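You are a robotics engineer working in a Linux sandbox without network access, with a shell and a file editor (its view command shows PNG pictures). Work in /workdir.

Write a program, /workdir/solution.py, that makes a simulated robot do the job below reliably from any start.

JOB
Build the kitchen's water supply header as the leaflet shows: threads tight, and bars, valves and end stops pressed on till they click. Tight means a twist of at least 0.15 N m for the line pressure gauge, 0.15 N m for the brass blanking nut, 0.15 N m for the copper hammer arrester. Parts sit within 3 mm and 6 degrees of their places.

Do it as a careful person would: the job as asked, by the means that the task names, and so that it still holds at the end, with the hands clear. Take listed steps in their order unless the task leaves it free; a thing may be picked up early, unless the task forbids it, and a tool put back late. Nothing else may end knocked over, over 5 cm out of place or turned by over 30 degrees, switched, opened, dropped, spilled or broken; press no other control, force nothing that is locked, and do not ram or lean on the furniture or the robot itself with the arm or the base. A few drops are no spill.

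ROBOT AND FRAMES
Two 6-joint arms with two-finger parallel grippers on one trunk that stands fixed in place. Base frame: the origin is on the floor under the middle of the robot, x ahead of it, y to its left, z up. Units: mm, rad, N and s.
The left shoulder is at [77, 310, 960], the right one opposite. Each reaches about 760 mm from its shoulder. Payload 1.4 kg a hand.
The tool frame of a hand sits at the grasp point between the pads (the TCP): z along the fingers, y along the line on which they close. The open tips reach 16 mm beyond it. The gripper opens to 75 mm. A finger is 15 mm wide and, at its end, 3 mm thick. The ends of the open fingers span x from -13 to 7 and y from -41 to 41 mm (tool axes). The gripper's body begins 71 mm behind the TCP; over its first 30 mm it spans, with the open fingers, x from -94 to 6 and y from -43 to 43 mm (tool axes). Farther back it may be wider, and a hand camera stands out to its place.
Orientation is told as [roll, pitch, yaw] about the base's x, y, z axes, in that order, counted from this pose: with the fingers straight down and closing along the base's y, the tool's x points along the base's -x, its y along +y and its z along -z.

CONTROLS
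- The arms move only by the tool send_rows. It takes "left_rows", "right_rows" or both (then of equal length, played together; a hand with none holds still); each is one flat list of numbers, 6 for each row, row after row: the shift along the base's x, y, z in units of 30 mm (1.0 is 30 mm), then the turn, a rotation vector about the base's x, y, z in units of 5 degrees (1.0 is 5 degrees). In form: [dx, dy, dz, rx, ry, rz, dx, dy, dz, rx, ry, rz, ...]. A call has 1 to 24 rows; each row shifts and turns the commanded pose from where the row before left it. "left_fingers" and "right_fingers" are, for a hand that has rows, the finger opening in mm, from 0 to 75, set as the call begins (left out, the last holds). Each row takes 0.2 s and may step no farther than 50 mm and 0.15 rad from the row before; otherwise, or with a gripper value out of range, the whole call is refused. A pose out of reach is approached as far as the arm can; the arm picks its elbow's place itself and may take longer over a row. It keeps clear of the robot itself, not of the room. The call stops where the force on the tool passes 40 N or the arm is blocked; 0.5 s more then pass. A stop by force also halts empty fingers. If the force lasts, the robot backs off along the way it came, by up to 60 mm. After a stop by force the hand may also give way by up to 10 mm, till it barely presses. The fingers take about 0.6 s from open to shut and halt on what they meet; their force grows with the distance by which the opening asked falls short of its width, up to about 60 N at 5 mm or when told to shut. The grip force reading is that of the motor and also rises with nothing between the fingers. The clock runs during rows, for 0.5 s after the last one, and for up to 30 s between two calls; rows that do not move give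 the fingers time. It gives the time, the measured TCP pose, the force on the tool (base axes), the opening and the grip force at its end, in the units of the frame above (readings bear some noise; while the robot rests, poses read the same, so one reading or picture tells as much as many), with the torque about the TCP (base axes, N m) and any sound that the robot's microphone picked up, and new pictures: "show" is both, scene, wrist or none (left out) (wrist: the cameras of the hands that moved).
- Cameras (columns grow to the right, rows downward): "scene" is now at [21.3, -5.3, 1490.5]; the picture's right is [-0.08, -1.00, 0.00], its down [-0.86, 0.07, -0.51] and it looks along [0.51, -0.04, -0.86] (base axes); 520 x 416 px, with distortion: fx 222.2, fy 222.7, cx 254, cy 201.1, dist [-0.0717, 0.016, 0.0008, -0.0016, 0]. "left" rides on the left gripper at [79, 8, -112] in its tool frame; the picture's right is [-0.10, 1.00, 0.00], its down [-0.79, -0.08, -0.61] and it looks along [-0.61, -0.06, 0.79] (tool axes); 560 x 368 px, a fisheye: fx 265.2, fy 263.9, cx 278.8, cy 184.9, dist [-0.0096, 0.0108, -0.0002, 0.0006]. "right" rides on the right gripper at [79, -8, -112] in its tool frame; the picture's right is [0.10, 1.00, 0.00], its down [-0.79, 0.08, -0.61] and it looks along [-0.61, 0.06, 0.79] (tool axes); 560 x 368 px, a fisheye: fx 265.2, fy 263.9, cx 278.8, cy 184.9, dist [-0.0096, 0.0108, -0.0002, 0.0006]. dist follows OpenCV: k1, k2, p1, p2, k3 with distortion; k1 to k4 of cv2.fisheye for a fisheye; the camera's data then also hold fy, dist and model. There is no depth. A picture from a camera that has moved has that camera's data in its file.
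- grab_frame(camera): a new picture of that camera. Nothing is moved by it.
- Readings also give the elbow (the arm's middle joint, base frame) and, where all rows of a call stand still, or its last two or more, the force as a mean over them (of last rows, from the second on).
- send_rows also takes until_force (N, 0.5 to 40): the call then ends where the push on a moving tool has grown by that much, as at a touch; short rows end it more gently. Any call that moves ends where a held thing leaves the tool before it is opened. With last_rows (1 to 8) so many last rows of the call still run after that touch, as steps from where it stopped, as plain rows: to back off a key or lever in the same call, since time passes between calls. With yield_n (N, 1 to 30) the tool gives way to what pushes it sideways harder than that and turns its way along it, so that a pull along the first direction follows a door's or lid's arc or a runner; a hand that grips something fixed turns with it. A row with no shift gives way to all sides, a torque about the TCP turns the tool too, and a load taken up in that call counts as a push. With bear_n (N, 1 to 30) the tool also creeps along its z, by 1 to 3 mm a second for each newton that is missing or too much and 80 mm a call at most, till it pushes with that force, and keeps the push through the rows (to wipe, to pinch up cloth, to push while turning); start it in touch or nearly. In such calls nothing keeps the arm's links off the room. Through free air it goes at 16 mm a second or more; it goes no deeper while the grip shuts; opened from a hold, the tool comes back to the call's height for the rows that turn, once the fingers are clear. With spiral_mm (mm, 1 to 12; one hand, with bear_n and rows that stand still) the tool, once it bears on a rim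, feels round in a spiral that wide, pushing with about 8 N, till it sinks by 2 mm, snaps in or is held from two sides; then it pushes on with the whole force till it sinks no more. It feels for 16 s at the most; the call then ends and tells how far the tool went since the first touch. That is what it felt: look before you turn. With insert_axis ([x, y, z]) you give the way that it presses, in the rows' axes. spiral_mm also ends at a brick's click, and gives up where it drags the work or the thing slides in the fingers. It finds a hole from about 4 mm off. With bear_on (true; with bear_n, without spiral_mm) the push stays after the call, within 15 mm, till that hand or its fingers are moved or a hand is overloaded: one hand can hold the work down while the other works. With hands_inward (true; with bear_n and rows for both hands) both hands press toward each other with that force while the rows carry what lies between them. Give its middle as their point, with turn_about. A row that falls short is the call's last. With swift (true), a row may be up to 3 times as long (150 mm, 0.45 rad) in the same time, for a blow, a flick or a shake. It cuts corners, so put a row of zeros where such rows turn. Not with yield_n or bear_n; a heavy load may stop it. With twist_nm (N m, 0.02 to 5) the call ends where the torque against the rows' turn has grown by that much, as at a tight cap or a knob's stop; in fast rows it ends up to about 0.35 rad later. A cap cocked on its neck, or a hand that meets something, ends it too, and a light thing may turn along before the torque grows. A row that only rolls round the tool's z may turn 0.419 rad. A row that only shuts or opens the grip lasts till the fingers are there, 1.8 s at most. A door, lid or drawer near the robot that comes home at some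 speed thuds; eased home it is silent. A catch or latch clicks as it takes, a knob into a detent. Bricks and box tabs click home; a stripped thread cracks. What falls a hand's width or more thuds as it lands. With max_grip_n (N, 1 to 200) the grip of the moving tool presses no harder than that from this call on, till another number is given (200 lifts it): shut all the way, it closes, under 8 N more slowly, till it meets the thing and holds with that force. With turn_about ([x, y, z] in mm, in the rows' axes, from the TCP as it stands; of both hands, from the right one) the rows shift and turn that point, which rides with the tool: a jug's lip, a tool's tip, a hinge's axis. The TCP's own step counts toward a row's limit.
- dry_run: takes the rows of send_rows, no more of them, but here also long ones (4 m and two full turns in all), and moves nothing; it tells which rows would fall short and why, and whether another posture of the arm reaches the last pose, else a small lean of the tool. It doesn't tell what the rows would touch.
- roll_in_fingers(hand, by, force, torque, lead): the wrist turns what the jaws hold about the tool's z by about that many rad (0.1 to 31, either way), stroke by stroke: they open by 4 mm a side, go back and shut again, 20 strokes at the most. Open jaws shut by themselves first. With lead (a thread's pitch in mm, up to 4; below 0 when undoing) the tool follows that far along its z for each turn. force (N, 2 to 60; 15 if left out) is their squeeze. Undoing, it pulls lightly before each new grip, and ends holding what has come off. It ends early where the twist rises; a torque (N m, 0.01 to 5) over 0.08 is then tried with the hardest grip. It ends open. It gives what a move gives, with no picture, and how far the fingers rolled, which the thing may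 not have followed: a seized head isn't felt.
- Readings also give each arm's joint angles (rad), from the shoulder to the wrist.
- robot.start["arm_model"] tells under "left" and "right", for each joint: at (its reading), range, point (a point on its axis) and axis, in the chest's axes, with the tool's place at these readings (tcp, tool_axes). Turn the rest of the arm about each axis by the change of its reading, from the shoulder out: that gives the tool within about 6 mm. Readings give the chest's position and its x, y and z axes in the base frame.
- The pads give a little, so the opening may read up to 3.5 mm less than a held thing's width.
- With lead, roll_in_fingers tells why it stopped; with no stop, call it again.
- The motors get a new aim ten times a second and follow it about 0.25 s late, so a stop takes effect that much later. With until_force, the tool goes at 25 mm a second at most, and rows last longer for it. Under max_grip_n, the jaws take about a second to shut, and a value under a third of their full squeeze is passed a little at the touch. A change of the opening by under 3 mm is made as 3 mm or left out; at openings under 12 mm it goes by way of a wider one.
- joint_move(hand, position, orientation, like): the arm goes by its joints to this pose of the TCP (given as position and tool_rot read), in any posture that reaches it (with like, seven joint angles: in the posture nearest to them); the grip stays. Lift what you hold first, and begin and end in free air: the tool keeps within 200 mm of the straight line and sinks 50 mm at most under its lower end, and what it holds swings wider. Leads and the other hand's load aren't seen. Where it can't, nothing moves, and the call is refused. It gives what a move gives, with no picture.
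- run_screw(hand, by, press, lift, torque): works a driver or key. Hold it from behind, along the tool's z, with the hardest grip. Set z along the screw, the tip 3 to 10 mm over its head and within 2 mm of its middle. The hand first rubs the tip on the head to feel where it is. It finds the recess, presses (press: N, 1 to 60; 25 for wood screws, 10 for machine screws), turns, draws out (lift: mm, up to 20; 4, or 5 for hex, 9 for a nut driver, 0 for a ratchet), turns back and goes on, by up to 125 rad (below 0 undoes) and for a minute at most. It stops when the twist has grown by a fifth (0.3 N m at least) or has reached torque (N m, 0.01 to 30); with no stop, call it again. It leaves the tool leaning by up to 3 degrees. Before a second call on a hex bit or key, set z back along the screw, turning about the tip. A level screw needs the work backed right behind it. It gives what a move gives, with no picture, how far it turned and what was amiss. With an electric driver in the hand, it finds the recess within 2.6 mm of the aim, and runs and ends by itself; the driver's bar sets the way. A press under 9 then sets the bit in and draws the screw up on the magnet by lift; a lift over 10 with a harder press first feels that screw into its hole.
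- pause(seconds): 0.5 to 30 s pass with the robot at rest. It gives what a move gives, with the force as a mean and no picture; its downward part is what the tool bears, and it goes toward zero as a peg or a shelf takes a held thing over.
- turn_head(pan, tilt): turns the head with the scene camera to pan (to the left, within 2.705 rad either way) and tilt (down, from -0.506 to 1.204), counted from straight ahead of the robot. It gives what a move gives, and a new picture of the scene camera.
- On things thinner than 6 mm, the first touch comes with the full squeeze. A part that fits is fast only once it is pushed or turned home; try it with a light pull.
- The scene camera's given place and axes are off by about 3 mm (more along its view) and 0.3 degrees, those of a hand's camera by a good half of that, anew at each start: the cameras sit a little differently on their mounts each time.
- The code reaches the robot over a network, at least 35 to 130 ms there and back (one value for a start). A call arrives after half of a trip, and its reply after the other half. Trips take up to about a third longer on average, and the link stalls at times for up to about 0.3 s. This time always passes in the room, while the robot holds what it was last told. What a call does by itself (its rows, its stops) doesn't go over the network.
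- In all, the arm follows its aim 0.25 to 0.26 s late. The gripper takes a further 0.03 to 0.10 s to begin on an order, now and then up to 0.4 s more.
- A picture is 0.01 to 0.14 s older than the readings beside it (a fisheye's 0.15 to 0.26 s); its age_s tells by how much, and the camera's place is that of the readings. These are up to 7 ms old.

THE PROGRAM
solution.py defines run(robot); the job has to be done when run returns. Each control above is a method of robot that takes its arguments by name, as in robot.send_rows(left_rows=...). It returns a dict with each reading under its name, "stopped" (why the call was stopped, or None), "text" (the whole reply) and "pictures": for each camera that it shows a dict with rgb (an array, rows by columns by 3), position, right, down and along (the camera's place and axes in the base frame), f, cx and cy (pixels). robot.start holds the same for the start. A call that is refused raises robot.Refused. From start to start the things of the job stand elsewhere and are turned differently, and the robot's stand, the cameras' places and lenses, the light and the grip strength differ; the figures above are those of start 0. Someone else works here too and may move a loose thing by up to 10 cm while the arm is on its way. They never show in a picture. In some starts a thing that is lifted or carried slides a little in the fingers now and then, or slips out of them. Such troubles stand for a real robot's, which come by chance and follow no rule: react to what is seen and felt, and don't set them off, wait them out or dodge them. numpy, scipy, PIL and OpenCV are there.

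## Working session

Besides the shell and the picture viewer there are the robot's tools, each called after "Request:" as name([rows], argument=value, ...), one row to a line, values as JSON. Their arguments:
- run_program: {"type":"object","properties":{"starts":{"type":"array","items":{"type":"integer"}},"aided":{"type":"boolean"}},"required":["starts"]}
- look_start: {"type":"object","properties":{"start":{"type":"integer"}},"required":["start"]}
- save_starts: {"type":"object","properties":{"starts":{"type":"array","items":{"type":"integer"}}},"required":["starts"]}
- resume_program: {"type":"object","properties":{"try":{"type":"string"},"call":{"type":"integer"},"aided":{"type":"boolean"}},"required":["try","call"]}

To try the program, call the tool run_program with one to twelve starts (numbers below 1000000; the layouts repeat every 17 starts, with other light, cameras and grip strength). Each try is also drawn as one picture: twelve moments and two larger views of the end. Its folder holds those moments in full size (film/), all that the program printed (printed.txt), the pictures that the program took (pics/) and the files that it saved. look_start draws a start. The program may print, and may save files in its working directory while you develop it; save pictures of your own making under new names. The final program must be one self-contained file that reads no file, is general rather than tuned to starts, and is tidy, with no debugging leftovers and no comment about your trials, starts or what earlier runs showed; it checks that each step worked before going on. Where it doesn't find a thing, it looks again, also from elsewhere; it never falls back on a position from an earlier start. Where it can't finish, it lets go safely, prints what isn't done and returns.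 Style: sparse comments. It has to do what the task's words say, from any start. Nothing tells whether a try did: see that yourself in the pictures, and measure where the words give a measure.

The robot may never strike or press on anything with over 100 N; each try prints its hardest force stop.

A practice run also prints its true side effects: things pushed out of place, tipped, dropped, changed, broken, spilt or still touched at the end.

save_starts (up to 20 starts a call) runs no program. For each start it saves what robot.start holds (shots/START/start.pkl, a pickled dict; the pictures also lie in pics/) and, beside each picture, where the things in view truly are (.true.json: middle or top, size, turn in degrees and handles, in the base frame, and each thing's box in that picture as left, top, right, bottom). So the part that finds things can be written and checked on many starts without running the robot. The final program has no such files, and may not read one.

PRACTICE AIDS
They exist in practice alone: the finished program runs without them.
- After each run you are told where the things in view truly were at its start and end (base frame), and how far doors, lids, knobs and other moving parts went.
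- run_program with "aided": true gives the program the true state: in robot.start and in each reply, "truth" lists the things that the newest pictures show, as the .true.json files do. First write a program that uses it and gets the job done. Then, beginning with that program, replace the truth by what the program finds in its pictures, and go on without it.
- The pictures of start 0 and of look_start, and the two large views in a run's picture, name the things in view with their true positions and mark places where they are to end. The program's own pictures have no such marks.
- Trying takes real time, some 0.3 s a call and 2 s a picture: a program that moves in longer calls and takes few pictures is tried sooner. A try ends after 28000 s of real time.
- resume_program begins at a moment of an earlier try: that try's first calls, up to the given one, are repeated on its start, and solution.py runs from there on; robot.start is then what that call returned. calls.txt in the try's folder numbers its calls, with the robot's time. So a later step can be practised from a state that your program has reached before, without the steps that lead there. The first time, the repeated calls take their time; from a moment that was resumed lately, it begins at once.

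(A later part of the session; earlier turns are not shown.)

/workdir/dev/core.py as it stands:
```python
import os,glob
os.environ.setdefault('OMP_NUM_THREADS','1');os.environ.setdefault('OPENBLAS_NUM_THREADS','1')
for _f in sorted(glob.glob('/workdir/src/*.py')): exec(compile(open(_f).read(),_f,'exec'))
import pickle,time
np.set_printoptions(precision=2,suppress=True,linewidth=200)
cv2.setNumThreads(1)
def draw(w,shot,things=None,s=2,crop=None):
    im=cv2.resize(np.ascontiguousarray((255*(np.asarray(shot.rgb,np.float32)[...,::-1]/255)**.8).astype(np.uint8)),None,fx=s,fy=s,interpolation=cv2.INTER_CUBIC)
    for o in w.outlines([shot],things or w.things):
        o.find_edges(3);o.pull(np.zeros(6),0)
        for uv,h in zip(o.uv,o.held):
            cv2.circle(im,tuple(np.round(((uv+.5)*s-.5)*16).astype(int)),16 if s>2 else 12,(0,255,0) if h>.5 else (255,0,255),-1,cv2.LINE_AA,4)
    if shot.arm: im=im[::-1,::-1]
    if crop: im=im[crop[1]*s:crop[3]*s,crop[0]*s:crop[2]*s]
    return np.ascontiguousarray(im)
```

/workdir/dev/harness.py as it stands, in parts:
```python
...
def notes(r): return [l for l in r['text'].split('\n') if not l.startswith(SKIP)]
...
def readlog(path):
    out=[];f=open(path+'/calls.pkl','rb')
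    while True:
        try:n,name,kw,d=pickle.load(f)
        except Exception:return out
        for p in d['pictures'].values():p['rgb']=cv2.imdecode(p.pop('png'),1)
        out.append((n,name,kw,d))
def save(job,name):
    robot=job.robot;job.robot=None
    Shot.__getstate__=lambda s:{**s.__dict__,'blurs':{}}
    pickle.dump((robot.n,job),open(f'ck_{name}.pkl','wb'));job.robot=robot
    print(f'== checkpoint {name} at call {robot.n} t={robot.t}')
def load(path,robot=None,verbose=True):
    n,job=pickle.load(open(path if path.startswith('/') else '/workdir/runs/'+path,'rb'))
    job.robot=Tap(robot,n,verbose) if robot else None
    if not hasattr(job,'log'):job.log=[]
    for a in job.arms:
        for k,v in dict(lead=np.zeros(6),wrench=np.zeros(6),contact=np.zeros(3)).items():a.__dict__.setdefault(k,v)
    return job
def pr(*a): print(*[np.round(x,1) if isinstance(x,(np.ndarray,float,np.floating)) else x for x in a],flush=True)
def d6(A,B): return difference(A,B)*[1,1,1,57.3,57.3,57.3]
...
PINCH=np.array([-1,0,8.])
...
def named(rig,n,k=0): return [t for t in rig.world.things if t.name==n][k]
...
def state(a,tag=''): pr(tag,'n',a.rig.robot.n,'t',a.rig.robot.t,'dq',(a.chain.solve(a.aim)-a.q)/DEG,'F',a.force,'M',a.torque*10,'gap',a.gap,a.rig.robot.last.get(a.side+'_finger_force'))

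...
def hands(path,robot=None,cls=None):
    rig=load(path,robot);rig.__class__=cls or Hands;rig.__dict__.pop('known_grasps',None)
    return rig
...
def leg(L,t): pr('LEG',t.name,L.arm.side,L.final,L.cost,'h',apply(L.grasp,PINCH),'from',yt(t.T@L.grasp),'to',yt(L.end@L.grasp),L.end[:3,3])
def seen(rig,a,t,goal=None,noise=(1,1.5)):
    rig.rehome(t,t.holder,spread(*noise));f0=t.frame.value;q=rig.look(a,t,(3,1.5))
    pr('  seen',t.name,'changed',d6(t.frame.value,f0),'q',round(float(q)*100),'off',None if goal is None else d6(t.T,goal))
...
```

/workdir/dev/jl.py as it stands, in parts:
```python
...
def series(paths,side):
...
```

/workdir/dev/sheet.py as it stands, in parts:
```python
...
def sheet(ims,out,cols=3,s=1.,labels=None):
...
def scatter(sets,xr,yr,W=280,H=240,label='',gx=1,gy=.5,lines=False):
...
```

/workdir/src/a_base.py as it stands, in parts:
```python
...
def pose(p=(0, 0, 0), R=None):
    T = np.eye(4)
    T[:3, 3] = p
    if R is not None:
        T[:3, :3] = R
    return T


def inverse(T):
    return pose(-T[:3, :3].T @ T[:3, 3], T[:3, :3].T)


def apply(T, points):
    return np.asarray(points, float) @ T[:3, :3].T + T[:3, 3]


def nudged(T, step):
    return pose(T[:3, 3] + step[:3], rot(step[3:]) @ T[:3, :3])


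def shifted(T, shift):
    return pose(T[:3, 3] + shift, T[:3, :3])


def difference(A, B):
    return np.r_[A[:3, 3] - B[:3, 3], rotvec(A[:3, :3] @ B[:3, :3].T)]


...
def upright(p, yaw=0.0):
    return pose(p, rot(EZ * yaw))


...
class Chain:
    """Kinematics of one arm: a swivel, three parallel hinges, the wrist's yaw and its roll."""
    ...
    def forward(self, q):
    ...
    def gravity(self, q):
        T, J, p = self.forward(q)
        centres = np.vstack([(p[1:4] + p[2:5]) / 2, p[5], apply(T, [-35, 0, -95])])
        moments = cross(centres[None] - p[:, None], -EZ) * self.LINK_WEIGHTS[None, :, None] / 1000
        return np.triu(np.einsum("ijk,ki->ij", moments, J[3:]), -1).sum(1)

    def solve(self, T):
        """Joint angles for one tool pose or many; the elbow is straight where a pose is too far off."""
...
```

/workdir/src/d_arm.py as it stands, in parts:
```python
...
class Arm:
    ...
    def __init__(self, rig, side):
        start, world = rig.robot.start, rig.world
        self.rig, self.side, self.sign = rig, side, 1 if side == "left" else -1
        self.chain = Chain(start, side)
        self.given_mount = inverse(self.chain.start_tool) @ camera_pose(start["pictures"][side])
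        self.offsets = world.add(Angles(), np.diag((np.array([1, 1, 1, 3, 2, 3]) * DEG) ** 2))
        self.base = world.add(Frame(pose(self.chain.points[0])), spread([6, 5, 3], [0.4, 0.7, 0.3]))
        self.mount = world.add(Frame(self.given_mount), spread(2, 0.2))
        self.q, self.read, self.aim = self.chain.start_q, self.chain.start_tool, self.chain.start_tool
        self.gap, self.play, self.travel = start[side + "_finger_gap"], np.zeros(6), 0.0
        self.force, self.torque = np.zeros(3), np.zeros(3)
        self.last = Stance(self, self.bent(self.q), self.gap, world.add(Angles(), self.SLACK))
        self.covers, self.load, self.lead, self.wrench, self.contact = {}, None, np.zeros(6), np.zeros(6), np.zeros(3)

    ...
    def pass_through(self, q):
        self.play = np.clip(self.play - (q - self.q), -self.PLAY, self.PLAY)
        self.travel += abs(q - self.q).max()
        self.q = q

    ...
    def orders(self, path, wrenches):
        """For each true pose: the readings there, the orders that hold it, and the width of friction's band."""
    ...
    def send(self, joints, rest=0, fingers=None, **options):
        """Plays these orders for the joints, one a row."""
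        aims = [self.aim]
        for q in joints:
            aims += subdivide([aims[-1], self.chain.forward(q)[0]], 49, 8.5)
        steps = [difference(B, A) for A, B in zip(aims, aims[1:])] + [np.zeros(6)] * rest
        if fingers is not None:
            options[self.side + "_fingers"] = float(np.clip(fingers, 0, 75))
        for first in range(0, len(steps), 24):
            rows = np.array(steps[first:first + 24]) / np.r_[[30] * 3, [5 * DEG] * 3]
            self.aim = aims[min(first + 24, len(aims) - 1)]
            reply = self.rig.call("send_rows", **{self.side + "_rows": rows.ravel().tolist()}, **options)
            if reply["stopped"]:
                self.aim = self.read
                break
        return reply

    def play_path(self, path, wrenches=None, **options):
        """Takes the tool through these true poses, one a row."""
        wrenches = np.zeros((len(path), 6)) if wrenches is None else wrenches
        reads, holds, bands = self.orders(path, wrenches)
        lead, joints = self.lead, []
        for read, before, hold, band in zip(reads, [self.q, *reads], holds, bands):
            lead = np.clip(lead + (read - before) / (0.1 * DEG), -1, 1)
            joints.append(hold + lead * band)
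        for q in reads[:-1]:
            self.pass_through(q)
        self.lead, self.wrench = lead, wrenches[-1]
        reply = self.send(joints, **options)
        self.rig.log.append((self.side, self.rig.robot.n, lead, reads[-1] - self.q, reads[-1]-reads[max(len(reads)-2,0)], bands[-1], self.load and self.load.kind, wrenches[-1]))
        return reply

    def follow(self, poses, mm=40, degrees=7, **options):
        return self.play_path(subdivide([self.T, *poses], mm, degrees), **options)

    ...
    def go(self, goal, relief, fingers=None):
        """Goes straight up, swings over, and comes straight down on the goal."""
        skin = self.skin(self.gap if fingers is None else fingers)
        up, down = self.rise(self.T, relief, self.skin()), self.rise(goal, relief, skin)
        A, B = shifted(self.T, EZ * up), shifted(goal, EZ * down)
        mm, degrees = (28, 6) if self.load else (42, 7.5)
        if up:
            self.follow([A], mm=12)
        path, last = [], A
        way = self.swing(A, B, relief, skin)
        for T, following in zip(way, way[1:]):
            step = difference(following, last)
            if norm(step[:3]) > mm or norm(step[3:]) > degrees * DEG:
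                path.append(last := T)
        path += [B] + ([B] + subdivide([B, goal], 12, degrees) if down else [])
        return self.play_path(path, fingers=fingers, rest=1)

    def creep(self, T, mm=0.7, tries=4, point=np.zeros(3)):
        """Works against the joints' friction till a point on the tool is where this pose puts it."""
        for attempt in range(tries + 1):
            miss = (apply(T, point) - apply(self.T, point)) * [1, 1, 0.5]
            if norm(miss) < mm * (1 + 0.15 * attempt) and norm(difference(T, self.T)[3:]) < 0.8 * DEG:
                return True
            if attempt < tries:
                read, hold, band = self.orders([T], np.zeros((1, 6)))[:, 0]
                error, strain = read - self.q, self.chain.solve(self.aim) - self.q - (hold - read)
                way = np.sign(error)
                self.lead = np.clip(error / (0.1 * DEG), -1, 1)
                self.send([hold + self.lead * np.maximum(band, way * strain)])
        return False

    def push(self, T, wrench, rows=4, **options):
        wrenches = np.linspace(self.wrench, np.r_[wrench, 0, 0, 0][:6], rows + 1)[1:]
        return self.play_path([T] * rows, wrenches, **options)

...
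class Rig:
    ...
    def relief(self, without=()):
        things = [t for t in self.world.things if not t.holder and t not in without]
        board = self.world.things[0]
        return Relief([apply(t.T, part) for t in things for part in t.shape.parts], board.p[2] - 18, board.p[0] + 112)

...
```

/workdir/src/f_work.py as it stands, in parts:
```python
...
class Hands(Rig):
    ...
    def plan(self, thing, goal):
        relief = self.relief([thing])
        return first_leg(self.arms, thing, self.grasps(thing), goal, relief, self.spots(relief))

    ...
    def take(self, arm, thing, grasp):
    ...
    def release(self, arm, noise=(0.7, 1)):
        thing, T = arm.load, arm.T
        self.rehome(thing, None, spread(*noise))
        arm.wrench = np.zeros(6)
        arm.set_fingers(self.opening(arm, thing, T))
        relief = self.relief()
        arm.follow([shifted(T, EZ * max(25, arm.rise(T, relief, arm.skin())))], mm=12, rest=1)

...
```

Request:
resume_program(try="014_start3", call=425)

```text
start 3: the program ran to its end; ended at 649 s after 72 calls; force stops 0; side effects: mf valve blue2 is still touched; picture: runs/016_start3/film.png
truly, at the start (base frame, mm): red test pipe middle [373.0, -213.0, 787.0], turned -92.0 degrees; red test pipe middle [541.0, -220.0, 787.0], turned -92.0 degrees; blue test pipe middle [429.0, -215.0, 787.0], turned -92.0 degrees; blue test pipe middle [597.0, -222.0, 787.0], turned -92.0 degrees; blue test pipe middle [485.0, -217.0, 787.0], turned -92.0 degrees; red header bar middle [470.0, 356.0, 773.0], turned 4.0 degrees; red push-fit valve middle [370.0, -285.0, 779.0], turned -2.0 degrees; brass end stop middle [370.0, 206.0, 763.0], turned -86.0 degrees; red push-fit valve middle [538.0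, -292.0, 779.0], turned -2.0 degrees; brass end stop middle [537.0, 219.0, 763.0], turned -86.0 degrees; blue header bar middle [479.0, -355.0, 773.0], turned -2.0 degrees; blue push-fit valve middle [426.0, -287.0, 779.0], turned -2.0 degrees; brass end stop middle [426.0, 211.0, 763.0], turned -86.0 degrees; blue push-fit valve middle [594.0, -294.0, 779.0], turned -2.0 degrees; brass end stop middle [593.0, 223.0, 763.0], turned -86.0 degrees; blue push-fit valve middle [482.0, -289.0, 779.0], turned -2.0 degrees
truly, at the end (base frame, mm): red test pipe middle [373.0, -213.0, 787.0], turned -92.0 degrees; red test pipe middle [541.0, -220.0, 787.0], turned -92.0 degrees; blue test pipe middle [429.0, -215.0, 787.0], turned -92.0 degrees; blue test pipe middle [597.0, -222.0, 787.0], turned -92.0 degrees; blue test pipe middle [485.0, -217.0, 787.0], turned -92.0 degrees; red header bar middle [588.0, 11.0, 789.0], turned -90.0 degrees; red push-fit valve middle [370.0, -285.0, 779.0], turned -2.0 degrees; brass end stop middle [370.0, 206.0, 763.0], turned -86.0 degrees; red push-fit valve middle [538.0, -292.0, 779.0], turned -2.0 degrees; brass end stop middle [537.0, 219.0, 763.0], turned -86.0 degrees; blue header bar middle [488.0, 11.0, 789.0], turned -90.0 degrees; blue push-fit valve middle [426.0, -287.0, 779.0], turned -2.0 degrees; brass end stop middle [426.0, 211.0, 763.0], turned -86.0 degrees; blue push-fit valve middle [481.0, -30.0, 823.0], turned -91.0 degrees; brass end stop middle [593.0, 223.0, 763.0], turned -86.0 degrees; blue push-fit valve middle [482.0, -289.0, 779.0], turned -2.0 degrees
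LEG blue valve right True 0.9 h [ 0.  0. 40.] from (69, 50) to (-20, 51) [487.6 -30.2 794.3]
seen 0.6
shut n 434 t 572.5 dq [ 0.3 -0.6  0.3 -0.4 -0.   0.4] F [ 1. -1.  0.] M [ 0.   0.1 -0.1] gap 24.4 55.8
over n 437 t 580.8 dq [ 0.   0.7 -1.  -0.1  0.3  0.2] F [-4.8 -5.4  0.7] M [ 0.1 -0.4  0.1] gap 24.4 55.8
[-4.  -2.5 25.5 -0.4  0.2  0.1]
  seen blue valve changed [-0.8 -1.  -0.5 -0.7  0.  -0.5] q 60 off [-4.2 -2.4 27.7 -0.3  0.2  1.1]
== checkpoint vover at call 438 t=580.8
(0, 0) 6 [-1.1  0.1 19.4] [-0.2 -0.6 12.4] [-0.4 -0.4 11.5  0.4 -0.4 -0.1]
(1.5, 0) 6 [ 4.2  1.9 25.8] [ 1.8 -2.5 18.5] [ 1.6 -2.  18.7 -0.1 -0.6 -0. ]
(0, 2) 6 [-1.6  0.3 19.7] [-0.4  0.  12.5] [-0.9  0.5 11.1 -0.  -0.   0.1]
(-2.5, 0) 6 [-2.6  0.3 23.6] [-0.9 -0.5 14.6] [-1.3  1.3 12.2  0.7 -0.6  0.1]
(0, -3) 6 [ 1.4  1.  25.2] [ 0.3 -2.1 13. ] [-0.2 -0.6 11.5  1.  -0.2  0.3]
(4, 0) 6 [ 3.2 -1.8 21. ] [ 4.6 -1.8 18.1] [ 4.2 -1.6 18.1 -0.3 -0.6  0.2]
(0, 0) 6 [ 1.8  0.6 24.6] [-0.1 -0.9 13.2] [-0.2 -0.1 10.7  0.4 -0.1  0.2]
  seen blue valve changed [ 0.1  0.1 -0.2  0.8  0.7  1.1] q 62 off [-0.2 -0.1 10.6  0.8  0.4 -1. ]
== checkpoint von at call 493 t=644.0
8 [-0.3 -0.2  5.3  0.3 -0.3  0.2] [0.9 2.1 9.6] 24.1
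12 [-0.9 -0.6  4.7  0.3 -0.4  0.2] [ 1.3  0.6 12.3] 24.1
  #496  ['heard: snap']
16 [-1.3 -0.9  1.   0.2 -0.2 -0.1] [ 3.9  0.9 13.8] 24.1
  seen blue valve changed [ 0.1  0.  -0.  -0.   0.1  0.1] q 63 off [-0.  -0.1  0.2  0.5 -0.3 -0.2]
== checkpoint vpush at call 497 t=649.0
```

```bash
cd /workdir; cat dev/jl.py; python3 - <<'EOF'
import sys;sys.path.insert(0,'dev')
from harness import *
rig=load('014_start3/ck_stop.pkl');a=rig.right;aim=a.aim
np.set_printoptions(precision=2,suppress=True,linewidth=200,formatter={'float':lambda x:f'{x:5.2f}'})
q0=a.q;c0=a.chain.solve(aim)
for n,name,kw,d in readlog('runs/016_start3')[1:]:
    if name!='send_rows' or 'right_rows' not in kw: continue
    rows=np.reshape(kw['right_rows'],(-1,6))*np.r_[[30]*3,[5*DEG]*3]
    for r in rows: aim=nudged(aim,r)
    T=pose(d['right_position'],Rotation.from_euler('xyz',d['right_tool_rot']).as_matrix()@FINGERS_DOWN)
    q=a.chain.solve(T);c=a.chain.solve(aim)
    if 436<n<470:print(n,len(rows),'dcmd',(c-c0)/DEG,'dq',(q-q0)/DEG,'strain',(c-q)/DEG)
    q0,c0=q,c
print(q/DEG,a.chain.gravity(q))
print(a.chain.forward(q)[1]*DEG)
EOF
```

```text
import sys; sys.path.insert(0,'/workdir/dev')
from harness import *
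def rd(d,side): return pose(d[side+'_position'],Rotation.from_euler('xyz',d[side+'_tool_rot']).as_matrix()@FINGERS_DOWN)
def series(paths,side):
    L=readlog(paths[0]);c=Chain(L[0][3],side);aim=c.start_tool;out=[];calls={}
    for p in paths:
        for x in readlog(p)[1:]:
            calls={k:v for k,v in calls.items() if k<x[0]};calls[x[0]]=x
    for n,name,kw,d in calls.values():
        if name=='send_rows' and side+'_rows' in kw:
            for r in np.reshape(kw[side+'_rows'],(-1,6)):aim=nudged(aim,r*np.r_[[30]*3,[5*DEG]*3])
            qa,qr=c.solve(aim),c.solve(rd(d,side));J=c.forward(qr)[1].copy();J[:3]/=1000
            out.append((n,qa,qr,J,np.r_[d[side+'_wrist_force'],d[side+'_ft_torque']],d))
    return out
if __name__=='__main__':
    for n,qa,qr,J,W,d in series(['/workdir/runs/'+p for p in sys.argv[2:]],sys.argv[1]):
        if n>43:print(n,'dq',(qa-qr)/DEG,'q',qr/DEG,'Jz',J[2],W[:3])
437 5 dcmd [ 0.01  1.85  1.33 -2.28  0.01  0.01] dq [-0.10  1.94  0.67 -1.44 -0.17 -0.11] strain [ 0.04  0.74 -1.03 -0.07  0.27  0.16]
439 1 dcmd [-0.23  1.73 -1.69  0.67  0.64  1.36] dq [ 0.03  1.89 -1.27  0.27  0.61  1.23] strain [-0.21  0.59 -1.45  0.33  0.30  0.29]
440 1 dcmd [-0.01 -1.40 -0.44  0.27 -0.53  0.10] dq [-0.05 -0.75 -0.67  0.40 -0.29  0.32] strain [-0.18 -0.07 -1.22  0.20  0.06  0.07]
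441 1 dcmd [ 0.02  1.00  1.60 -0.74  0.49 -0.47] dq [-0.14  0.07  1.76 -1.36  0.22 -0.70] strain [-0.02  0.86 -1.38  0.81  0.32  0.30]
442 1 dcmd [ 0.10  0.49 -1.55  1.24 -0.46  0.45] dq [ 0.02  0.78 -1.67  1.38 -0.45  0.46] strain [ 0.06  0.58 -1.27  0.67  0.32  0.29]
443 4 dcmd [ 0.14  0.38  2.47 -3.04  0.47 -0.18] dq [ 0.19  0.02  2.20 -3.17  0.37 -0.12] strain [ 0.00  0.93 -1.00  0.80  0.42  0.23]
444 4 dcmd [ 0.18  1.21  0.47  2.78 -2.06  0.02] dq [ 0.03  0.22 -0.06  0.19 -0.10  0.23] strain [ 0.15  1.93 -0.47  3.39 -1.54  0.02]
445 4 dcmd [-0.01 -1.74 -1.16 -2.02  1.90 -0.27] dq [ 0.05 -0.15 -0.30  0.24  0.17 -0.41] strain [ 0.08  0.34 -1.33  1.12  0.18  0.15]
446 5 dcmd [-0.14 -1.72 -1.17  2.28 -0.27  0.23] dq [-0.05 -1.25 -1.26  2.70 -0.26  0.10] strain [-0.01 -0.14 -1.24  0.70  0.17  0.28]
447 1 dcmd [-0.44  1.56 -0.85 -1.08  0.18 -0.35] dq [-0.09  0.80 -0.89 -0.70  0.09 -0.27] strain [-0.37  0.62 -1.20  0.33  0.26  0.20]
448 1 dcmd [-0.24  0.25  1.24  0.65  0.04  0.24] dq [-0.54 -0.00  1.34 -0.17  0.10  0.12] strain [-0.07  0.88 -1.29  1.14  0.20  0.33]
449 1 dcmd [ 0.72  0.25 -1.30  0.81 -0.35  0.12] dq [ 0.44  0.28 -1.03  0.98 -0.16 -0.01] strain [ 0.21  0.85 -1.56  0.98  0.01  0.46]
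450 1 dcmd [ 0.05 -1.16 -0.27 -1.56  0.18  0.13] dq [-0.12 -0.40 -0.31 -0.77 -0.11  0.13] strain [ 0.38  0.09 -1.51  0.19  0.30  0.46]
451 7 dcmd [-0.06  1.53  2.65 -1.81  0.31 -0.29] dq [ 0.03 -0.01  2.18 -2.05  0.60 -0.54] strain [ 0.29  1.63 -1.04  0.43  0.01  0.71]
452 4 dcmd [-0.05  1.22  0.48  2.78 -2.49  0.00] dq [ 0.18  0.27 -0.47  0.71 -0.02  0.22] strain [ 0.06  2.58 -0.08  2.50 -2.47  0.49]
453 4 dcmd [ 0.08 -1.74 -1.16 -2.03  2.05 -0.01] dq [ 0.14 -0.02  0.11 -0.28  0.26  0.28] strain [-0.00  0.87 -1.36  0.75 -0.68  0.20]
454 4 dcmd [ 0.05 -1.93 -0.81  2.24 -0.03  0.14] dq [-0.20 -0.88 -0.90  2.18 -0.93 -0.07] strain [ 0.25 -0.18 -1.27  0.81  0.22  0.40]
455 1 dcmd [ 0.34  1.66 -1.09  0.42  0.61  0.48] dq [ 0.44  0.49 -0.76  0.27  0.29  0.28] strain [ 0.15  0.99 -1.59  0.96  0.55  0.60]
456 1 dcmd [-0.42  0.62 -0.33  0.15  0.15  0.19] dq [-0.22  1.06 -0.59  0.51  0.21  0.49] strain [-0.04  0.55 -1.33  0.61  0.48  0.30]
457 1 dcmd [-0.11 -1.63  1.75 -1.38 -0.64 -0.76] dq [ 0.06 -0.61  1.47 -1.60 -0.24 -0.80] strain [-0.21 -0.47 -1.06  0.83  0.09  0.34]
458 1 dcmd [-0.12  1.01 -1.22  1.25  0.45  0.50] dq [-0.17  0.13 -0.78  1.13  0.11  0.63] strain [-0.16  0.41 -1.49  0.94  0.43  0.21]
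459 5 dcmd [ 0.30  0.88  2.16 -3.05  0.03 -0.35] dq [ 0.03  0.49  1.34 -2.35  0.23 -0.41] strain [ 0.10  0.79 -0.67  0.24  0.24  0.27]
460 4 dcmd [ 0.14  1.22  0.48  2.76 -2.50  0.19] dq [ 0.00  0.17  0.06  0.02 -0.36  0.03] strain [ 0.24  1.84 -0.25  2.98 -1.90  0.43]
461 4 dcmd [ 0.00 -1.74 -1.16 -2.01  2.39 -0.01] dq [ 0.17  0.00 -0.05 -0.05  0.45  0.46] strain [ 0.07  0.10 -1.36  1.02  0.04 -0.04]
462 5 dcmd [-0.48 -2.02 -0.60  1.86 -0.50 -0.56] dq [-0.39 -1.48 -0.45  1.63 -0.44 -0.72] strain [-0.02 -0.44 -1.52  1.25 -0.03  0.12]
463 1 dcmd [ 0.63  0.99 -0.19  0.41  0.62  0.58] dq [ 0.19  0.01  0.06  0.28  0.18  0.21] strain [ 0.42  0.54 -1.78  1.38  0.41  0.49]
464 1 dcmd [ 0.29  0.17 -0.26  0.13 -0.16  0.33] dq [ 0.51  0.31 -0.99  0.82  0.07  0.35] strain [ 0.21  0.41 -1.05  0.69  0.18  0.47]
465 1 dcmd [-0.77 -1.18  1.93 -1.80 -0.32 -0.53] dq [-0.44 -0.54  2.34 -2.11 -0.37 -0.47] strain [-0.12 -0.23 -1.45  1.00  0.24  0.41]
466 1 dcmd [ 0.14  1.01 -1.61  1.42  0.48  0.45] dq [ 0.17  0.29 -1.85  1.73  0.23  0.41] strain [-0.15  0.49 -1.21  0.69  0.49  0.44]
467 6 dcmd [ 0.23  0.89  2.54 -3.23  0.00 -0.24] dq [-0.00  0.21  2.58 -3.95  0.49 -0.04] strain [ 0.08  1.17 -1.24  1.40  0.00  0.24]
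468 4 dcmd [ 0.02  1.21  0.48  2.76 -2.50  0.01] dq [-0.19  0.49 -0.42  0.39 -0.69  0.00] strain [ 0.29  1.89 -0.34  3.77 -1.81  0.24]
469 4 dcmd [-0.10 -1.72 -1.15 -2.01  2.50 -0.01] dq [-0.08 -0.23  0.44 -0.67  0.12 -0.15] strain [ 0.27  0.39 -1.94  2.43  0.57  0.38]
[42.15 40.74 91.08 21.26 133.26 53.22] [ 0.00 10.29  5.05  0.69 -0.35  0.00]
[[-4.61 -1.63 -4.22 -2.68  1.18  0.29]
 [ 7.38 -1.48 -3.82 -2.43 -2.35  0.71]
 [ 0.00 -8.22 -5.21 -1.32  1.37 -0.00]
 [ 0.00 -0.01 -0.01 -0.01 -0.01  0.01]
 [ 0.00  0.01  0.01  0.01 -0.01 -0.01]
 [ 0.02  0.00  0.00  0.00 -0.01 -0.01]]
```

```bash
cd /workdir; python3 - <<'EOF'
import sys;sys.path.insert(0,'dev')
from jl import *
from sheet import *
P=['/workdir/runs/'+p for p in '006_start3 010_start3 011_start3 012_start3 013_start3 014_start3 016_start3'.split()]
L=readlog(P[0]);c=Chain(L[0][3],'right')
S=series(P,'right')
n=np.array([s[0] for s in S]);E=np.array([d6(c.forward(s[1])[0],c.forward(s[2])[0]) for s in S]);op=np.array([s[5]['right_finger_gap']>33 for s in S])
ims=[scatter([(n[op],E[op,i]),(n[~op],E[~op,i])],(0,500),(-8,8) if i<3 else (-1.5,1.5),W=420,H=260,label='xyzRPY'[i],gx=50,gy=2 if i<3 else .5) for i in range(6)]
sheet(ims,'v/a.png',3)
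EOF
sed -n 300,303p runs/016_start3/calls.txt | cut -c1-400
```

```text
300 403.3 s send_rows
301 404.5 s send_rows
302 405.7 s send_rows
303 406.7 s send_rows
```

View /workdir/v/a.png

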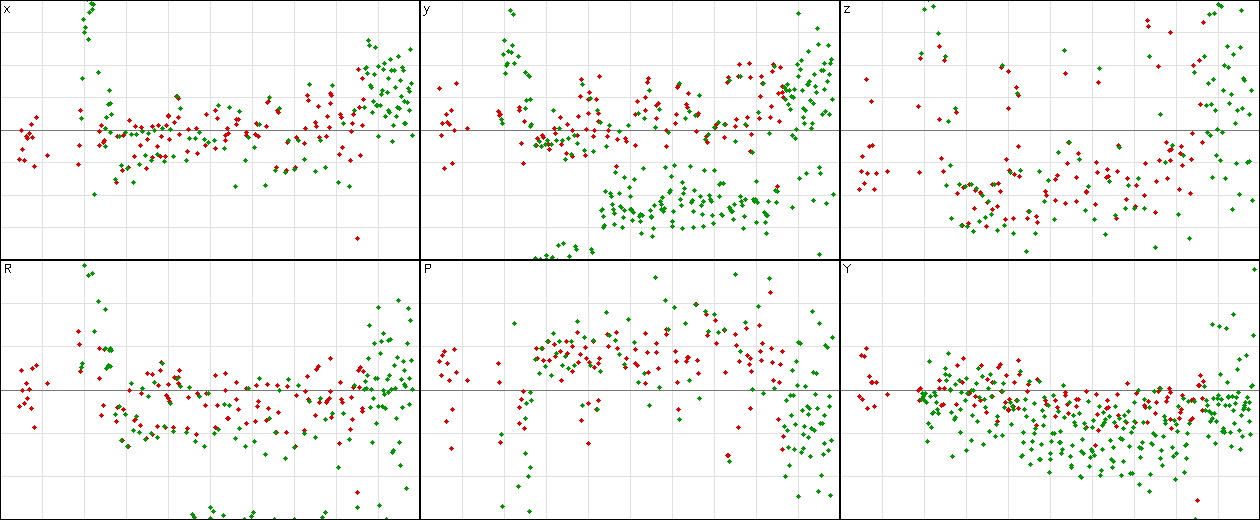

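```bash
cd /workdir; python3 - <<'EOF'
import sys;sys.path.insert(0,'dev')
from jl import *
from sheet import *
P=['/workdir/runs/'+p for p in '006_start3 010_start3 011_start3 012_start3 013_start3 014_start3 016_start3'.split()]
L=readlog(P[0]);c=Chain(L[0][3],'right')
S=series(P,'right');K=Arm.STIFFNESS
n=np.array([s[0] for s in S]);A=np.array([(s[1]-s[2])/DEG for s in S]);B=np.array([-s[3].T@s[4]/K/DEG for s in S]);op=np.array([s[5]['right_finger_gap']>33 for s in S])
Q=np.array([(s[2]-np.array(s[5]['right_joint angles'])[Chain.JOINTS])/DEG for s in S])
ims=[scatter([(n[op],(A-B)[op,i]),(n[~op],(A-B)[~op,i])],(0,500),(-2,2),W=420,H=200,label='strain - force strain j%d'%i,gx=50,gy=.5) for i in range(6)]
ims+=[scatter([(n[op],Q[op,i]),(n[~op],Q[~op,i])],(0,500),(-2,2),W=420,H=200,label='solve(read)-joints j%d'%i,gx=50,gy=.5) for i in range(6)]
sheet(ims,'v/a.png',3)
EOF
```

```text
(no output)
```

View /workdir/v/a.png

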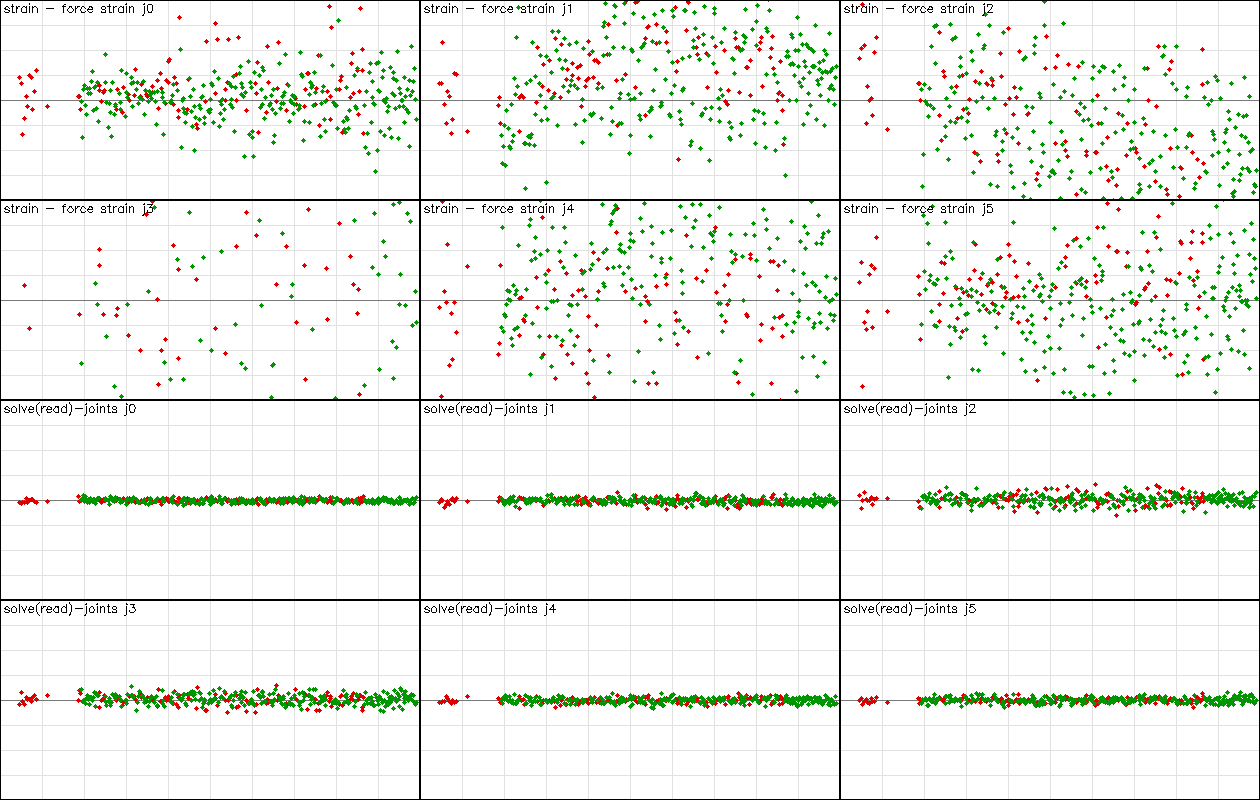

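```bash
cd /workdir; python3 - <<'EOF'
s=open('src/d_arm.py').read()
a=s.index('    def play_path(self'); b=s.index('    def follow(')
s=s[:a]+'''    def play_path(self, path, wrenches=None, free=False, **options):
        """Takes the tool through these true poses, one a row. In free air, the miss corrects later orders."""
        wrenches = np.zeros((len(path), 6)) if wrenches is None else wrenches
        reads, holds, bands = self.orders(path, wrenches)
        lead, joints = self.lead, []
        for read, before, hold, band in zip(reads, [self.q, *reads], holds, bands):
            lead = np.clip(lead + (read - before) / (0.1 * DEG), -1, 1)
            joints.append(hold + lead * band)
        self.unsure = min(self.unsure + 0.05 + abs(reads[-1] - self.q).max(), max(self.unsure, 0.7))
        for q in reads[:-1]:
            self.pass_through(q)
        self.lead, self.wrench = lead, wrenches[-1]
        reply = self.send(joints, **options)
        self.rig.log.append((self.side, self.rig.robot.n, lead, reads[-1] - self.q, reads[-1]-reads[max(len(reads)-2,0)], bands[-1], self.load and self.load.kind, wrenches[-1]))
        if free and not reply["stopped"]:
            self.unsure /= 1 + self.unsure
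            self.aim = self.chain.forward(self.chain.solve(self.aim) - self.unsure * (reads[-1] - self.q))[0]
        return reply

'''+s[b:]
a=s.index('    def creep(self'); b=s.index('    def push(')
s=s[:a]+'''    def creep(self, T, mm=0.8, tries=4, point=np.zeros(3)):
        """Works against the joints' friction till a point on the tool is where this pose puts it."""
        for attempt in range(tries + 1):
            miss = (apply(T, point) - apply(self.T, point)) * [1, 1, 0.4]
            if norm(miss) < mm * (1 + 0.15 * attempt) and norm(difference(T, self.T)[3:]) < 1.2 * DEG:
                return True
            if attempt < tries:
                self.lead = np.zeros(6)
                self.play_path([T], free=True)
        return False

'''+s[b:]
s=s.replace("return self.play_path(path, fingers=fingers, rest=1)","return self.play_path(path, free=True, fingers=fingers, rest=1)")
s=s.replace("                self.aim = self.read\n","                self.aim, self.unsure = self.read, 5.0\n")
s=s.replace("self.force, self.torque = np.zeros(3), np.zeros(3)","self.force, self.torque, self.unsure = np.zeros(3), np.zeros(3), 0.5")
open('src/d_arm.py','w').write(s)
s=open('dev/harness.py').read()
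s=s.replace("dict(lead=np.zeros(6),","dict(unsure=3.,lead=np.zeros(6),")
open('dev/harness.py','w').write(s)
EOF
cat > solution.py <<'EOF'
import sys; sys.path.insert(0,'/workdir/dev')
from harness import *
def run(robot):
    rig=hands('016_start3/ck_vover.pkl',robot);w=rig.world;board=w.things[0]
    t=named(rig,'blue valve',1);a=t.holder;goal=named(rig,'blue bar').T@upright([30,0,28],-np.pi/2)
    at=lambda h,aside=0:shifted(goal,EZ*h+aside)@inverse(t.frame.value)
    rng=np.random.default_rng(0);E=[]
    for k in range(14):
        o=np.r_[rng.normal(size=2)*3,0]
        a.follow([at(62)],mm=10,free=True);a.follow([at(40,o)],mm=10,rest=1,free=True);e=[d6(t.T,goal)[:3]-o-EZ*40]
        for i in range(3):
            a.creep(at(40,o),mm=.01,tries=1);e.append(d6(t.T,goal)[:3]-o-EZ*40)
        a.follow([at(36,o)],mm=2.1,free=True);e.append(d6(t.T,goal)[:3]-o-EZ*36)
        a.follow([at(30,o)],mm=6.1,free=True);e.append(d6(t.T,goal)[:3]-o-EZ*30)
        pr(*e);E.append(e)
    pr(np.mean(E[2:],0).T,'\n',np.std(E[2:],0).T)
    save(rig,'x')
EOF
```

```text
(no output)
```

Request:
resume_program(try="016_start3", call=438)

```text
start 3: the program ran to its end; ended at 683 s after 98 calls; force stops 0; side effects: mf valve blue2 is still touched; picture: runs/017_start3/film.png
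truly, at the start (base frame, mm): red test pipe middle [373.0, -213.0, 787.0], turned -92.0 degrees; red test pipe middle [541.0, -220.0, 787.0], turned -92.0 degrees; blue test pipe middle [429.0, -215.0, 787.0], turned -92.0 degrees; blue test pipe middle [597.0, -222.0, 787.0], turned -92.0 degrees; blue test pipe middle [485.0, -217.0, 787.0], turned -92.0 degrees; red header bar middle [470.0, 356.0, 773.0], turned 4.0 degrees; red push-fit valve middle [370.0, -285.0, 779.0], turned -2.0 degrees; brass end stop middle [370.0, 206.0, 763.0], turned -86.0 degrees; red push-fit valve middle [538.0, -292.0, 779.0], turned -2.0 degrees; brass end stop middle [537.0, 219.0, 763.0], turned -86.0 degrees; blue header bar middle [479.0, -355.0, 773.0], turned -2.0 degrees; blue push-fit valve middle [426.0, -287.0, 779.0], turned -2.0 degrees; brass end stop middle [426.0, 211.0, 763.0], turned -86.0 degrees; blue push-fit valve middle [594.0, -294.0, 779.0], turned -2.0 degrees; brass end stop middle [593.0, 223.0, 763.0], turned -86.0 degrees; blue push-fit valve middle [482.0, -289.0, 779.0], turned -2.0 degrees
truly, at the end (base frame, mm): red test pipe middle [373.0, -213.0, 787.0], turned -92.0 degrees; red test pipe middle [541.0, -220.0, 787.0], turned -92.0 degrees; blue test pipe middle [429.0, -215.0, 787.0], turned -92.0 degrees; blue test pipe middle [597.0, -222.0, 787.0], turned -92.0 degrees; blue test pipe middle [485.0, -217.0, 787.0], turned -92.0 degrees; red header bar middle [588.0, 11.0, 789.0], turned -90.0 degrees; red push-fit valve middle [370.0, -285.0, 779.0], turned -2.0 degrees; brass end stop middle [370.0, 206.0, 763.0], turned -86.0 degrees; red push-fit valve middle [538.0, -292.0, 779.0], turned -2.0 degrees; brass end stop middle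 [537.0, 219.0, 763.0], turned -86.0 degrees; blue header bar middle [488.0, 11.0, 789.0], turned -90.0 degrees; blue push-fit valve middle [426.0, -287.0, 779.0], turned -2.0 degrees; brass end stop middle [426.0, 211.0, 763.0], turned -86.0 degrees; blue push-fit valve middle [480.0, -32.0, 853.0], turned -92.0 degrees; brass end stop middle [593.0, 223.0, 763.0], turned -86.0 degrees; blue push-fit valve middle [482.0, -289.0, 779.0], turned -2.0 degrees
[-0.3 -0.6 -2.4] [-0.5 -0.5  0.2] [ 0.9 -0.2  0.5] [-0.4 -1.1  0.8] [-0.9 -1.  -1.3] [-1.4 -1.5 -1.2]
[ 0.5 -1.8 -2.3] [ 1.2 -0.8  1.9] [ 0.9 -0.4 -1. ] [ 0.5 -0.4  1.5] [-0.1 -0.6  0.2] [-2.   0.3 -2.4]
[-0.2 -0.7 -0.3] [0.1 1.1 0.8] [0.2 1.2 0.5] [-0.   0.6  0.2] [ 0.  -0.1 -1.2] [ 0.   0.1 -0.6]
[ 0.1 -1.1 -0.6] [ 0.9 -0.3 -1. ] [-0.2 -0.9  0.8] [1.7 0.1 1.4] [-1.9 -0.4 -3.4] [-0.6  0.4 -1.1]
[-0.5  0.   2.3] [ 1.9  2.3 -0.8] [-0.3 -0.3  0.4] [-0.3 -0.2  1. ] [-0.2 -0.1  0.1] [-1.2 -1.1 -1.3]
[-0.   0.3 -2.2] [-0.9 -0.1  0.3] [-0.   0.5 -0.1] [0.3 0.7 0.7] [ 0.7 -1.4 -1.4] [ 0.8 -0.5 -2.7]
[ 0.2 -1.9 -2.1] [ 0.6 -0.6  0.9] [-0.7  1.2 -1.2] [0.1 0.7 0.2] [0.3 0.4 0.9] [0.5 0.5 1. ]
[1.2 0.  1.1] [ 0.6 -1.3  1.9] [-1.7  0.7 -1.3] [-1.5  0.4  0.4] [-0.7 -0.6 -1.5] [-0.9 -0.6 -3.5]
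[-0.3 -0.7 -0.7] [1.9 0.4 1. ] [-0.6 -1.  -1.7] [0.  1.3 1.5] [-0.7  0.5 -0.2] [-0.2 -0.4 -0.8]
[-2.  -1.2 -0.1] [0.4 1.2 1.1] [0.2 0.1 0.8] [0.1 0.3 1.5] [-0.2  0.1 -0.9] [-0.5 -0.5 -0.4]
[ 0.6 -1.2 -2.4] [-0.1  0.1  0.7] [-0.2  0.3 -0.5] [-0.7 -0.  -0.3] [-0.2 -0.2  0.9] [-0.1 -0.3  0.6]
[-0.1  0.2 -0.1] [0.4 0.6 1.5] [0.5 0.8 0.5] [0.3 0.5 0.7] [-0.4  0.  -2.5] [-1.  -0.7 -2.8]
[-0.5  0.2 -1. ] [-0.7  0.7 -0.4] [ 0.1 -0.6  0.4] [ 0.4  0.2 -0.1] [-0.7 -1.2 -1.8] [1.5 1.5 1.9]
[-1.2 -0.9 -0.5] [-0.3 -0.3 -0.1] [-0.2 -0.3 -0.4] [0.6 0.  0.6] [ 0.  -0.1 -1.7] [-0.   0.1 -0.5]
[[-0.2  0.4 -0.2  0.1 -0.3 -0.1]
 [-0.6  0.3  0.2  0.4 -0.2 -0.1]
 [-0.6  0.5 -0.1  0.6 -1.1 -0.9]] 
 [[0.8 0.8 0.6 0.7 0.6 0.8]
 [0.7 0.9 0.7 0.4 0.5 0.7]
 [1.3 0.9 0.8 0.6 1.2 1.5]]
== checkpoint x at call 536 t=683.5
```

```bash
cd /workdir
cat > solution.py <<'EOF'
import sys; sys.path.insert(0,'/workdir/dev')
from harness import *
def run(robot):
    rig=hands('016_start3/ck_vpush.pkl',robot);w=rig.world;board=w.things[0]
    v=named(rig,'blue valve',1);a=v.holder;goal=named(rig,'blue bar').T@upright([30,0,28],-np.pi/2)
    at=lambda h,aside=0:shifted(goal,EZ*h+aside)@inverse(t.frame.value)
    t=v;a.push(at(0),[0,0,-1],rows=5);pr(d6(t.T,goal));rig.release(a);seen(rig,a,t,goal)
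    below=v;top=58
    for t in (named(rig,'blue pipe',0),named(rig,'stop',0)):
        goal=upright(apply(below.T,[0,0,top]))
        L=rig.plan(t,shifted(goal,-EZ*18));leg(L,t);a=L.arm;goal=shifted(L.end,EZ*18)
        pr('seen',rig.take(a,t,L.grasp));state(a,'shut');a.contact=PINCH
        a.go(at(12),rig.relief());pr(d6(t.T,goal))
        seen(rig,a,t,goal);save(rig,t.kind+'over')
        for off in ((0,0),(1.5,0),(0,2),(-2.5,0),(0,-3),(0,0.01)):
            o=np.r_[off,0];n0=rig.robot.n
            a.creep(at(4,o),point=t.frame.value[:3,3]);e0=d6(t.T,goal)
            a.follow([at(-6,o)],mm=3.5,rest=1);e1=d6(t.T,goal)
            a.push(at(-4,o),[0,0,-3]);e2=d6(t.T,goal)
            pr(off,rig.robot.n-n0,e0[:3],e1[:3],e2)
            if off==(0,0.01):break
            a.push(at(-4,o),[0,0,0]);a.follow([at(8)],mm=4,rest=1)
        seen(rig,a,t,goal);save(rig,t.kind+'on')
        if e2[2]>-2:return
        for F in (3,6,9,12,16,20,24):
            r=a.push(at(d6(t.T,goal)[2]-1),[0,0,-F],rows=3,rest=1);pr(F,d6(t.T,goal),a.force,a.gap)
            if notes(r):break
        a.push(at(d6(t.T,goal)[2]),[0,0,-1],rows=5)
        seen(rig,a,t,goal,([1,1,4],2));rig.release(a);seen(rig,a,t,goal);save(rig,t.kind+'done')
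        below,top=t,75
EOF
```

```text
(no output)
```

Request:
resume_program(try="016_start3", call=497)

```text
start 3: the program ran to its end; ended at 792 s after 114 calls; force stops 0; side effects: none; picture: runs/018_start3/film.png
truly, at the start (base frame, mm): red test pipe middle [373.0, -213.0, 787.0], turned -92.0 degrees; red test pipe middle [541.0, -220.0, 787.0], turned -92.0 degrees; blue test pipe middle [429.0, -215.0, 787.0], turned -92.0 degrees; blue test pipe middle [597.0, -222.0, 787.0], turned -92.0 degrees; blue test pipe middle [485.0, -217.0, 787.0], turned -92.0 degrees; red header bar middle [470.0, 356.0, 773.0], turned 4.0 degrees; red push-fit valve middle [370.0, -285.0, 779.0], turned -2.0 degrees; brass end stop middle [370.0, 206.0, 763.0], turned -86.0 degrees; red push-fit valve middle [538.0, -292.0, 779.0], turned -2.0 degrees; brass end stop middle [537.0, 219.0, 763.0], turned -86.0 degrees; blue header bar middle [479.0, -355.0, 773.0], turned -2.0 degrees; blue push-fit valve middle [426.0, -287.0, 779.0], turned -2.0 degrees; brass end stop middle [426.0, 211.0, 763.0], turned -86.0 degrees; blue push-fit valve middle [594.0, -294.0, 779.0], turned -2.0 degrees; brass end stop middle [593.0, 223.0, 763.0], turned -86.0 degrees; blue push-fit valve middle [482.0, -289.0, 779.0], turned -2.0 degrees
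truly, at the end (base frame, mm): red test pipe middle [373.0, -213.0, 787.0], turned -92.0 degrees; red test pipe middle [541.0, -220.0, 787.0], turned -92.0 degrees; blue test pipe middle [488.0, -30.0, 868.0], turned -142.0 degrees; blue test pipe middle [597.0, -222.0, 787.0], turned -92.0 degrees; blue test pipe middle [485.0, -217.0, 787.0], turned -92.0 degrees; red header bar middle [588.0, 11.0, 789.0], turned -90.0 degrees; red push-fit valve middle [370.0, -285.0, 779.0], turned -2.0 degrees; brass end stop middle [488.0, -30.0, 900.0], turned -79.0 degrees; red push-fit valve middle [538.0, -292.0, 779.0], turned -2.0 degrees; brass end stop middle [537.0, 219.0, 763.0], turned -86.0 degrees; blue header bar middle [488.0, 11.0, 789.0], turned -90.0 degrees; blue push-fit valve middle [426.0, -287.0, 779.0], turned -2.0 degrees; brass end stop middle [426.0, 211.0, 763.0], turned -86.0 degrees; blue push-fit valve middle [482.0, -30.0, 823.0], turned -91.0 degrees; brass end stop middle [593.0, 223.0, 763.0], turned -86.0 degrees; blue push-fit valve middle [482.0, -289.0, 779.0], turned -2.0 degrees
.7 -3.3  0.1] [ 1.6 -3.   0.2  0.  -0.6  0.3]
(0, 0.01) 4 [-0.1  0.9  3.9] [ 0.9 -0.5 -3.6] [ -0.1  -1.1 -11.3  -0.3   0.4   0.1]
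  seen blue pipe changed [ 0.2  0.  -0.5 -0.1 -0.3  0.1] q 66 off [  0.   -0.5 -10.6   0.    0.2   0.1]
== checkpoint pipeon at call 544 t=709.6
3 [ -0.   -0.8 -19.2  -0.4   0.3   0.1] [ 0.8 -0.1  1.4] 14.7
6 [  0.3  -0.2 -20.9  -0.2   0.2   0.1] [2.1 1.5 7.8] 14.7
9 [  0.4  -0.7 -20.5  -0.1  -0.3   0.1] [-1.3 -0.9  8.6] 14.7
12 [  0.4  -0.3 -20.   -0.3  -0.2   0.1] [-0.1 -0.7 11.7] 14.7
16 [ -0.7  -0.9 -19.7  -0.3  -0.   -0.1] [ 0.2  0.  16.7] 14.7
20 [ -1.6  -2.7 -21.   -0.4   0.3  -0.1] [ 0.2 -0.1 20.7] 14.7
24 [ -1.8  -3.3 -23.4  -0.6   0.5  -0.3] [-0.1  0.6 25.8] 14.7
  seen blue pipe changed [ 0.3  0.2 -0.5 -0.1 -0.2  0.1] q 61 off [ -0.4   0.2 -21.3   0.3  -0.1   0.2]
  seen blue pipe changed [ 1.2  0.2  0.1  0.3 -0.8  0. ] q 76 off [  0.9   0.4 -21.1   0.5  -1.    0.2]
== checkpoint pipedone at call 556 t=725.0
LEG stop right True 1.2 h [ 0.  0. 20.] from (54, 50) to (60, 50) [486.1 -31.1 888.2]
seen 0.7
shut n 560 t 731.0 dq [ 0.1  0.9 -0.8  0.6  0.1  0.1] F [ 2.6  4.2 -0.3] M [-1.3  0.4 -0.5] gap 23.3 56.2
[-1.  -0.1 11.2  0.   0.   0.1]
  seen stop changed [-0.   0.3 -0.6 -0.2  3.5  0.3] q 65 off [-1.  -0.4 12.3 -2.7  2.2  0.1]
== checkpoint stopover at call 563 t=736.1
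(0, 0) 5 [0.1 1.  4.8] [ 0.3  0.9 -6.3] [ -3.3  -3.2 -12.   -0.9   1.1  -0.3]
(1.5, 0) 4 [1.  0.2 2. ] [ 5.2  2.4 -0.8] [ 5.2  1.9 -0.8  0.4 -0.8  0.1]
(0, 2) 4 [0.5 2.2 3.4] [ 4.   4.4 -0.7] [ 3.9  3.  -1.2  0.1 -0.8 -0.2]
(-2.5, 0) 5 [-2.2  0.2  2.7] [-1.   0.4 -2.1] [-0.2 -0.4 -2.9  0.2 -0.7 -0.1]
(0, -3) 4 [-0.1 -3.7  3. ] [ 2.2 -3.  -1.7] [-0.6 -1.5 -2.9  0.2  0.   0. ]
(0, 0.01) 5 [0.8 0.5 3.6] [ 0.7  1.4 -4.4] [ -4.3  -2.7 -12.1  -0.9   1.1   0. ]
  seen stop changed [-0.  -0.3 -0.   0.4  0.1 -0.5] q 66 off [ -3.5  -2.4 -11.8  -1.3   0.6  -0.1]
== checkpoint stopon at call 601 t=780.2
3 [ -1.3  -2.6 -17.6  -0.6   0.4  -0.4] [0.8 0.7 1.6] 23.3
6 [  0.7  -1.  -17.7  -0.2  -0.   -0.5] [0.6 0.8 7. ] 23.3
9 [  0.7  -0.6 -17.8  -0.1  -0.    0. ] [-1.6  0.6  9.4] 23.3
12 [  0.7  -0.9 -18.2  -0.2   0.1  -0.2] [ 0.  -0.4 12. ] 23.3
  #606  ['heard: snap']
16 [  1.2  -1.4 -19.3  -0.1  -0.3  -0.5] [ 0.2 -0.3 16.5] 23.3
  seen stop changed [-0.1  0.1 -1.2 -0.4 -0.4  0.5] q 66 off [  0.4   0.1 -18.8   1.    0.2  -0.1]
  seen stop changed [ 0.7  0.3  0.1 -1.4 -0.  -0. ] q 67 off [  1.1   0.4 -18.6  -0.3   0.2  -0.1]
== checkpoint stopdone at call 611 t=792.4
```

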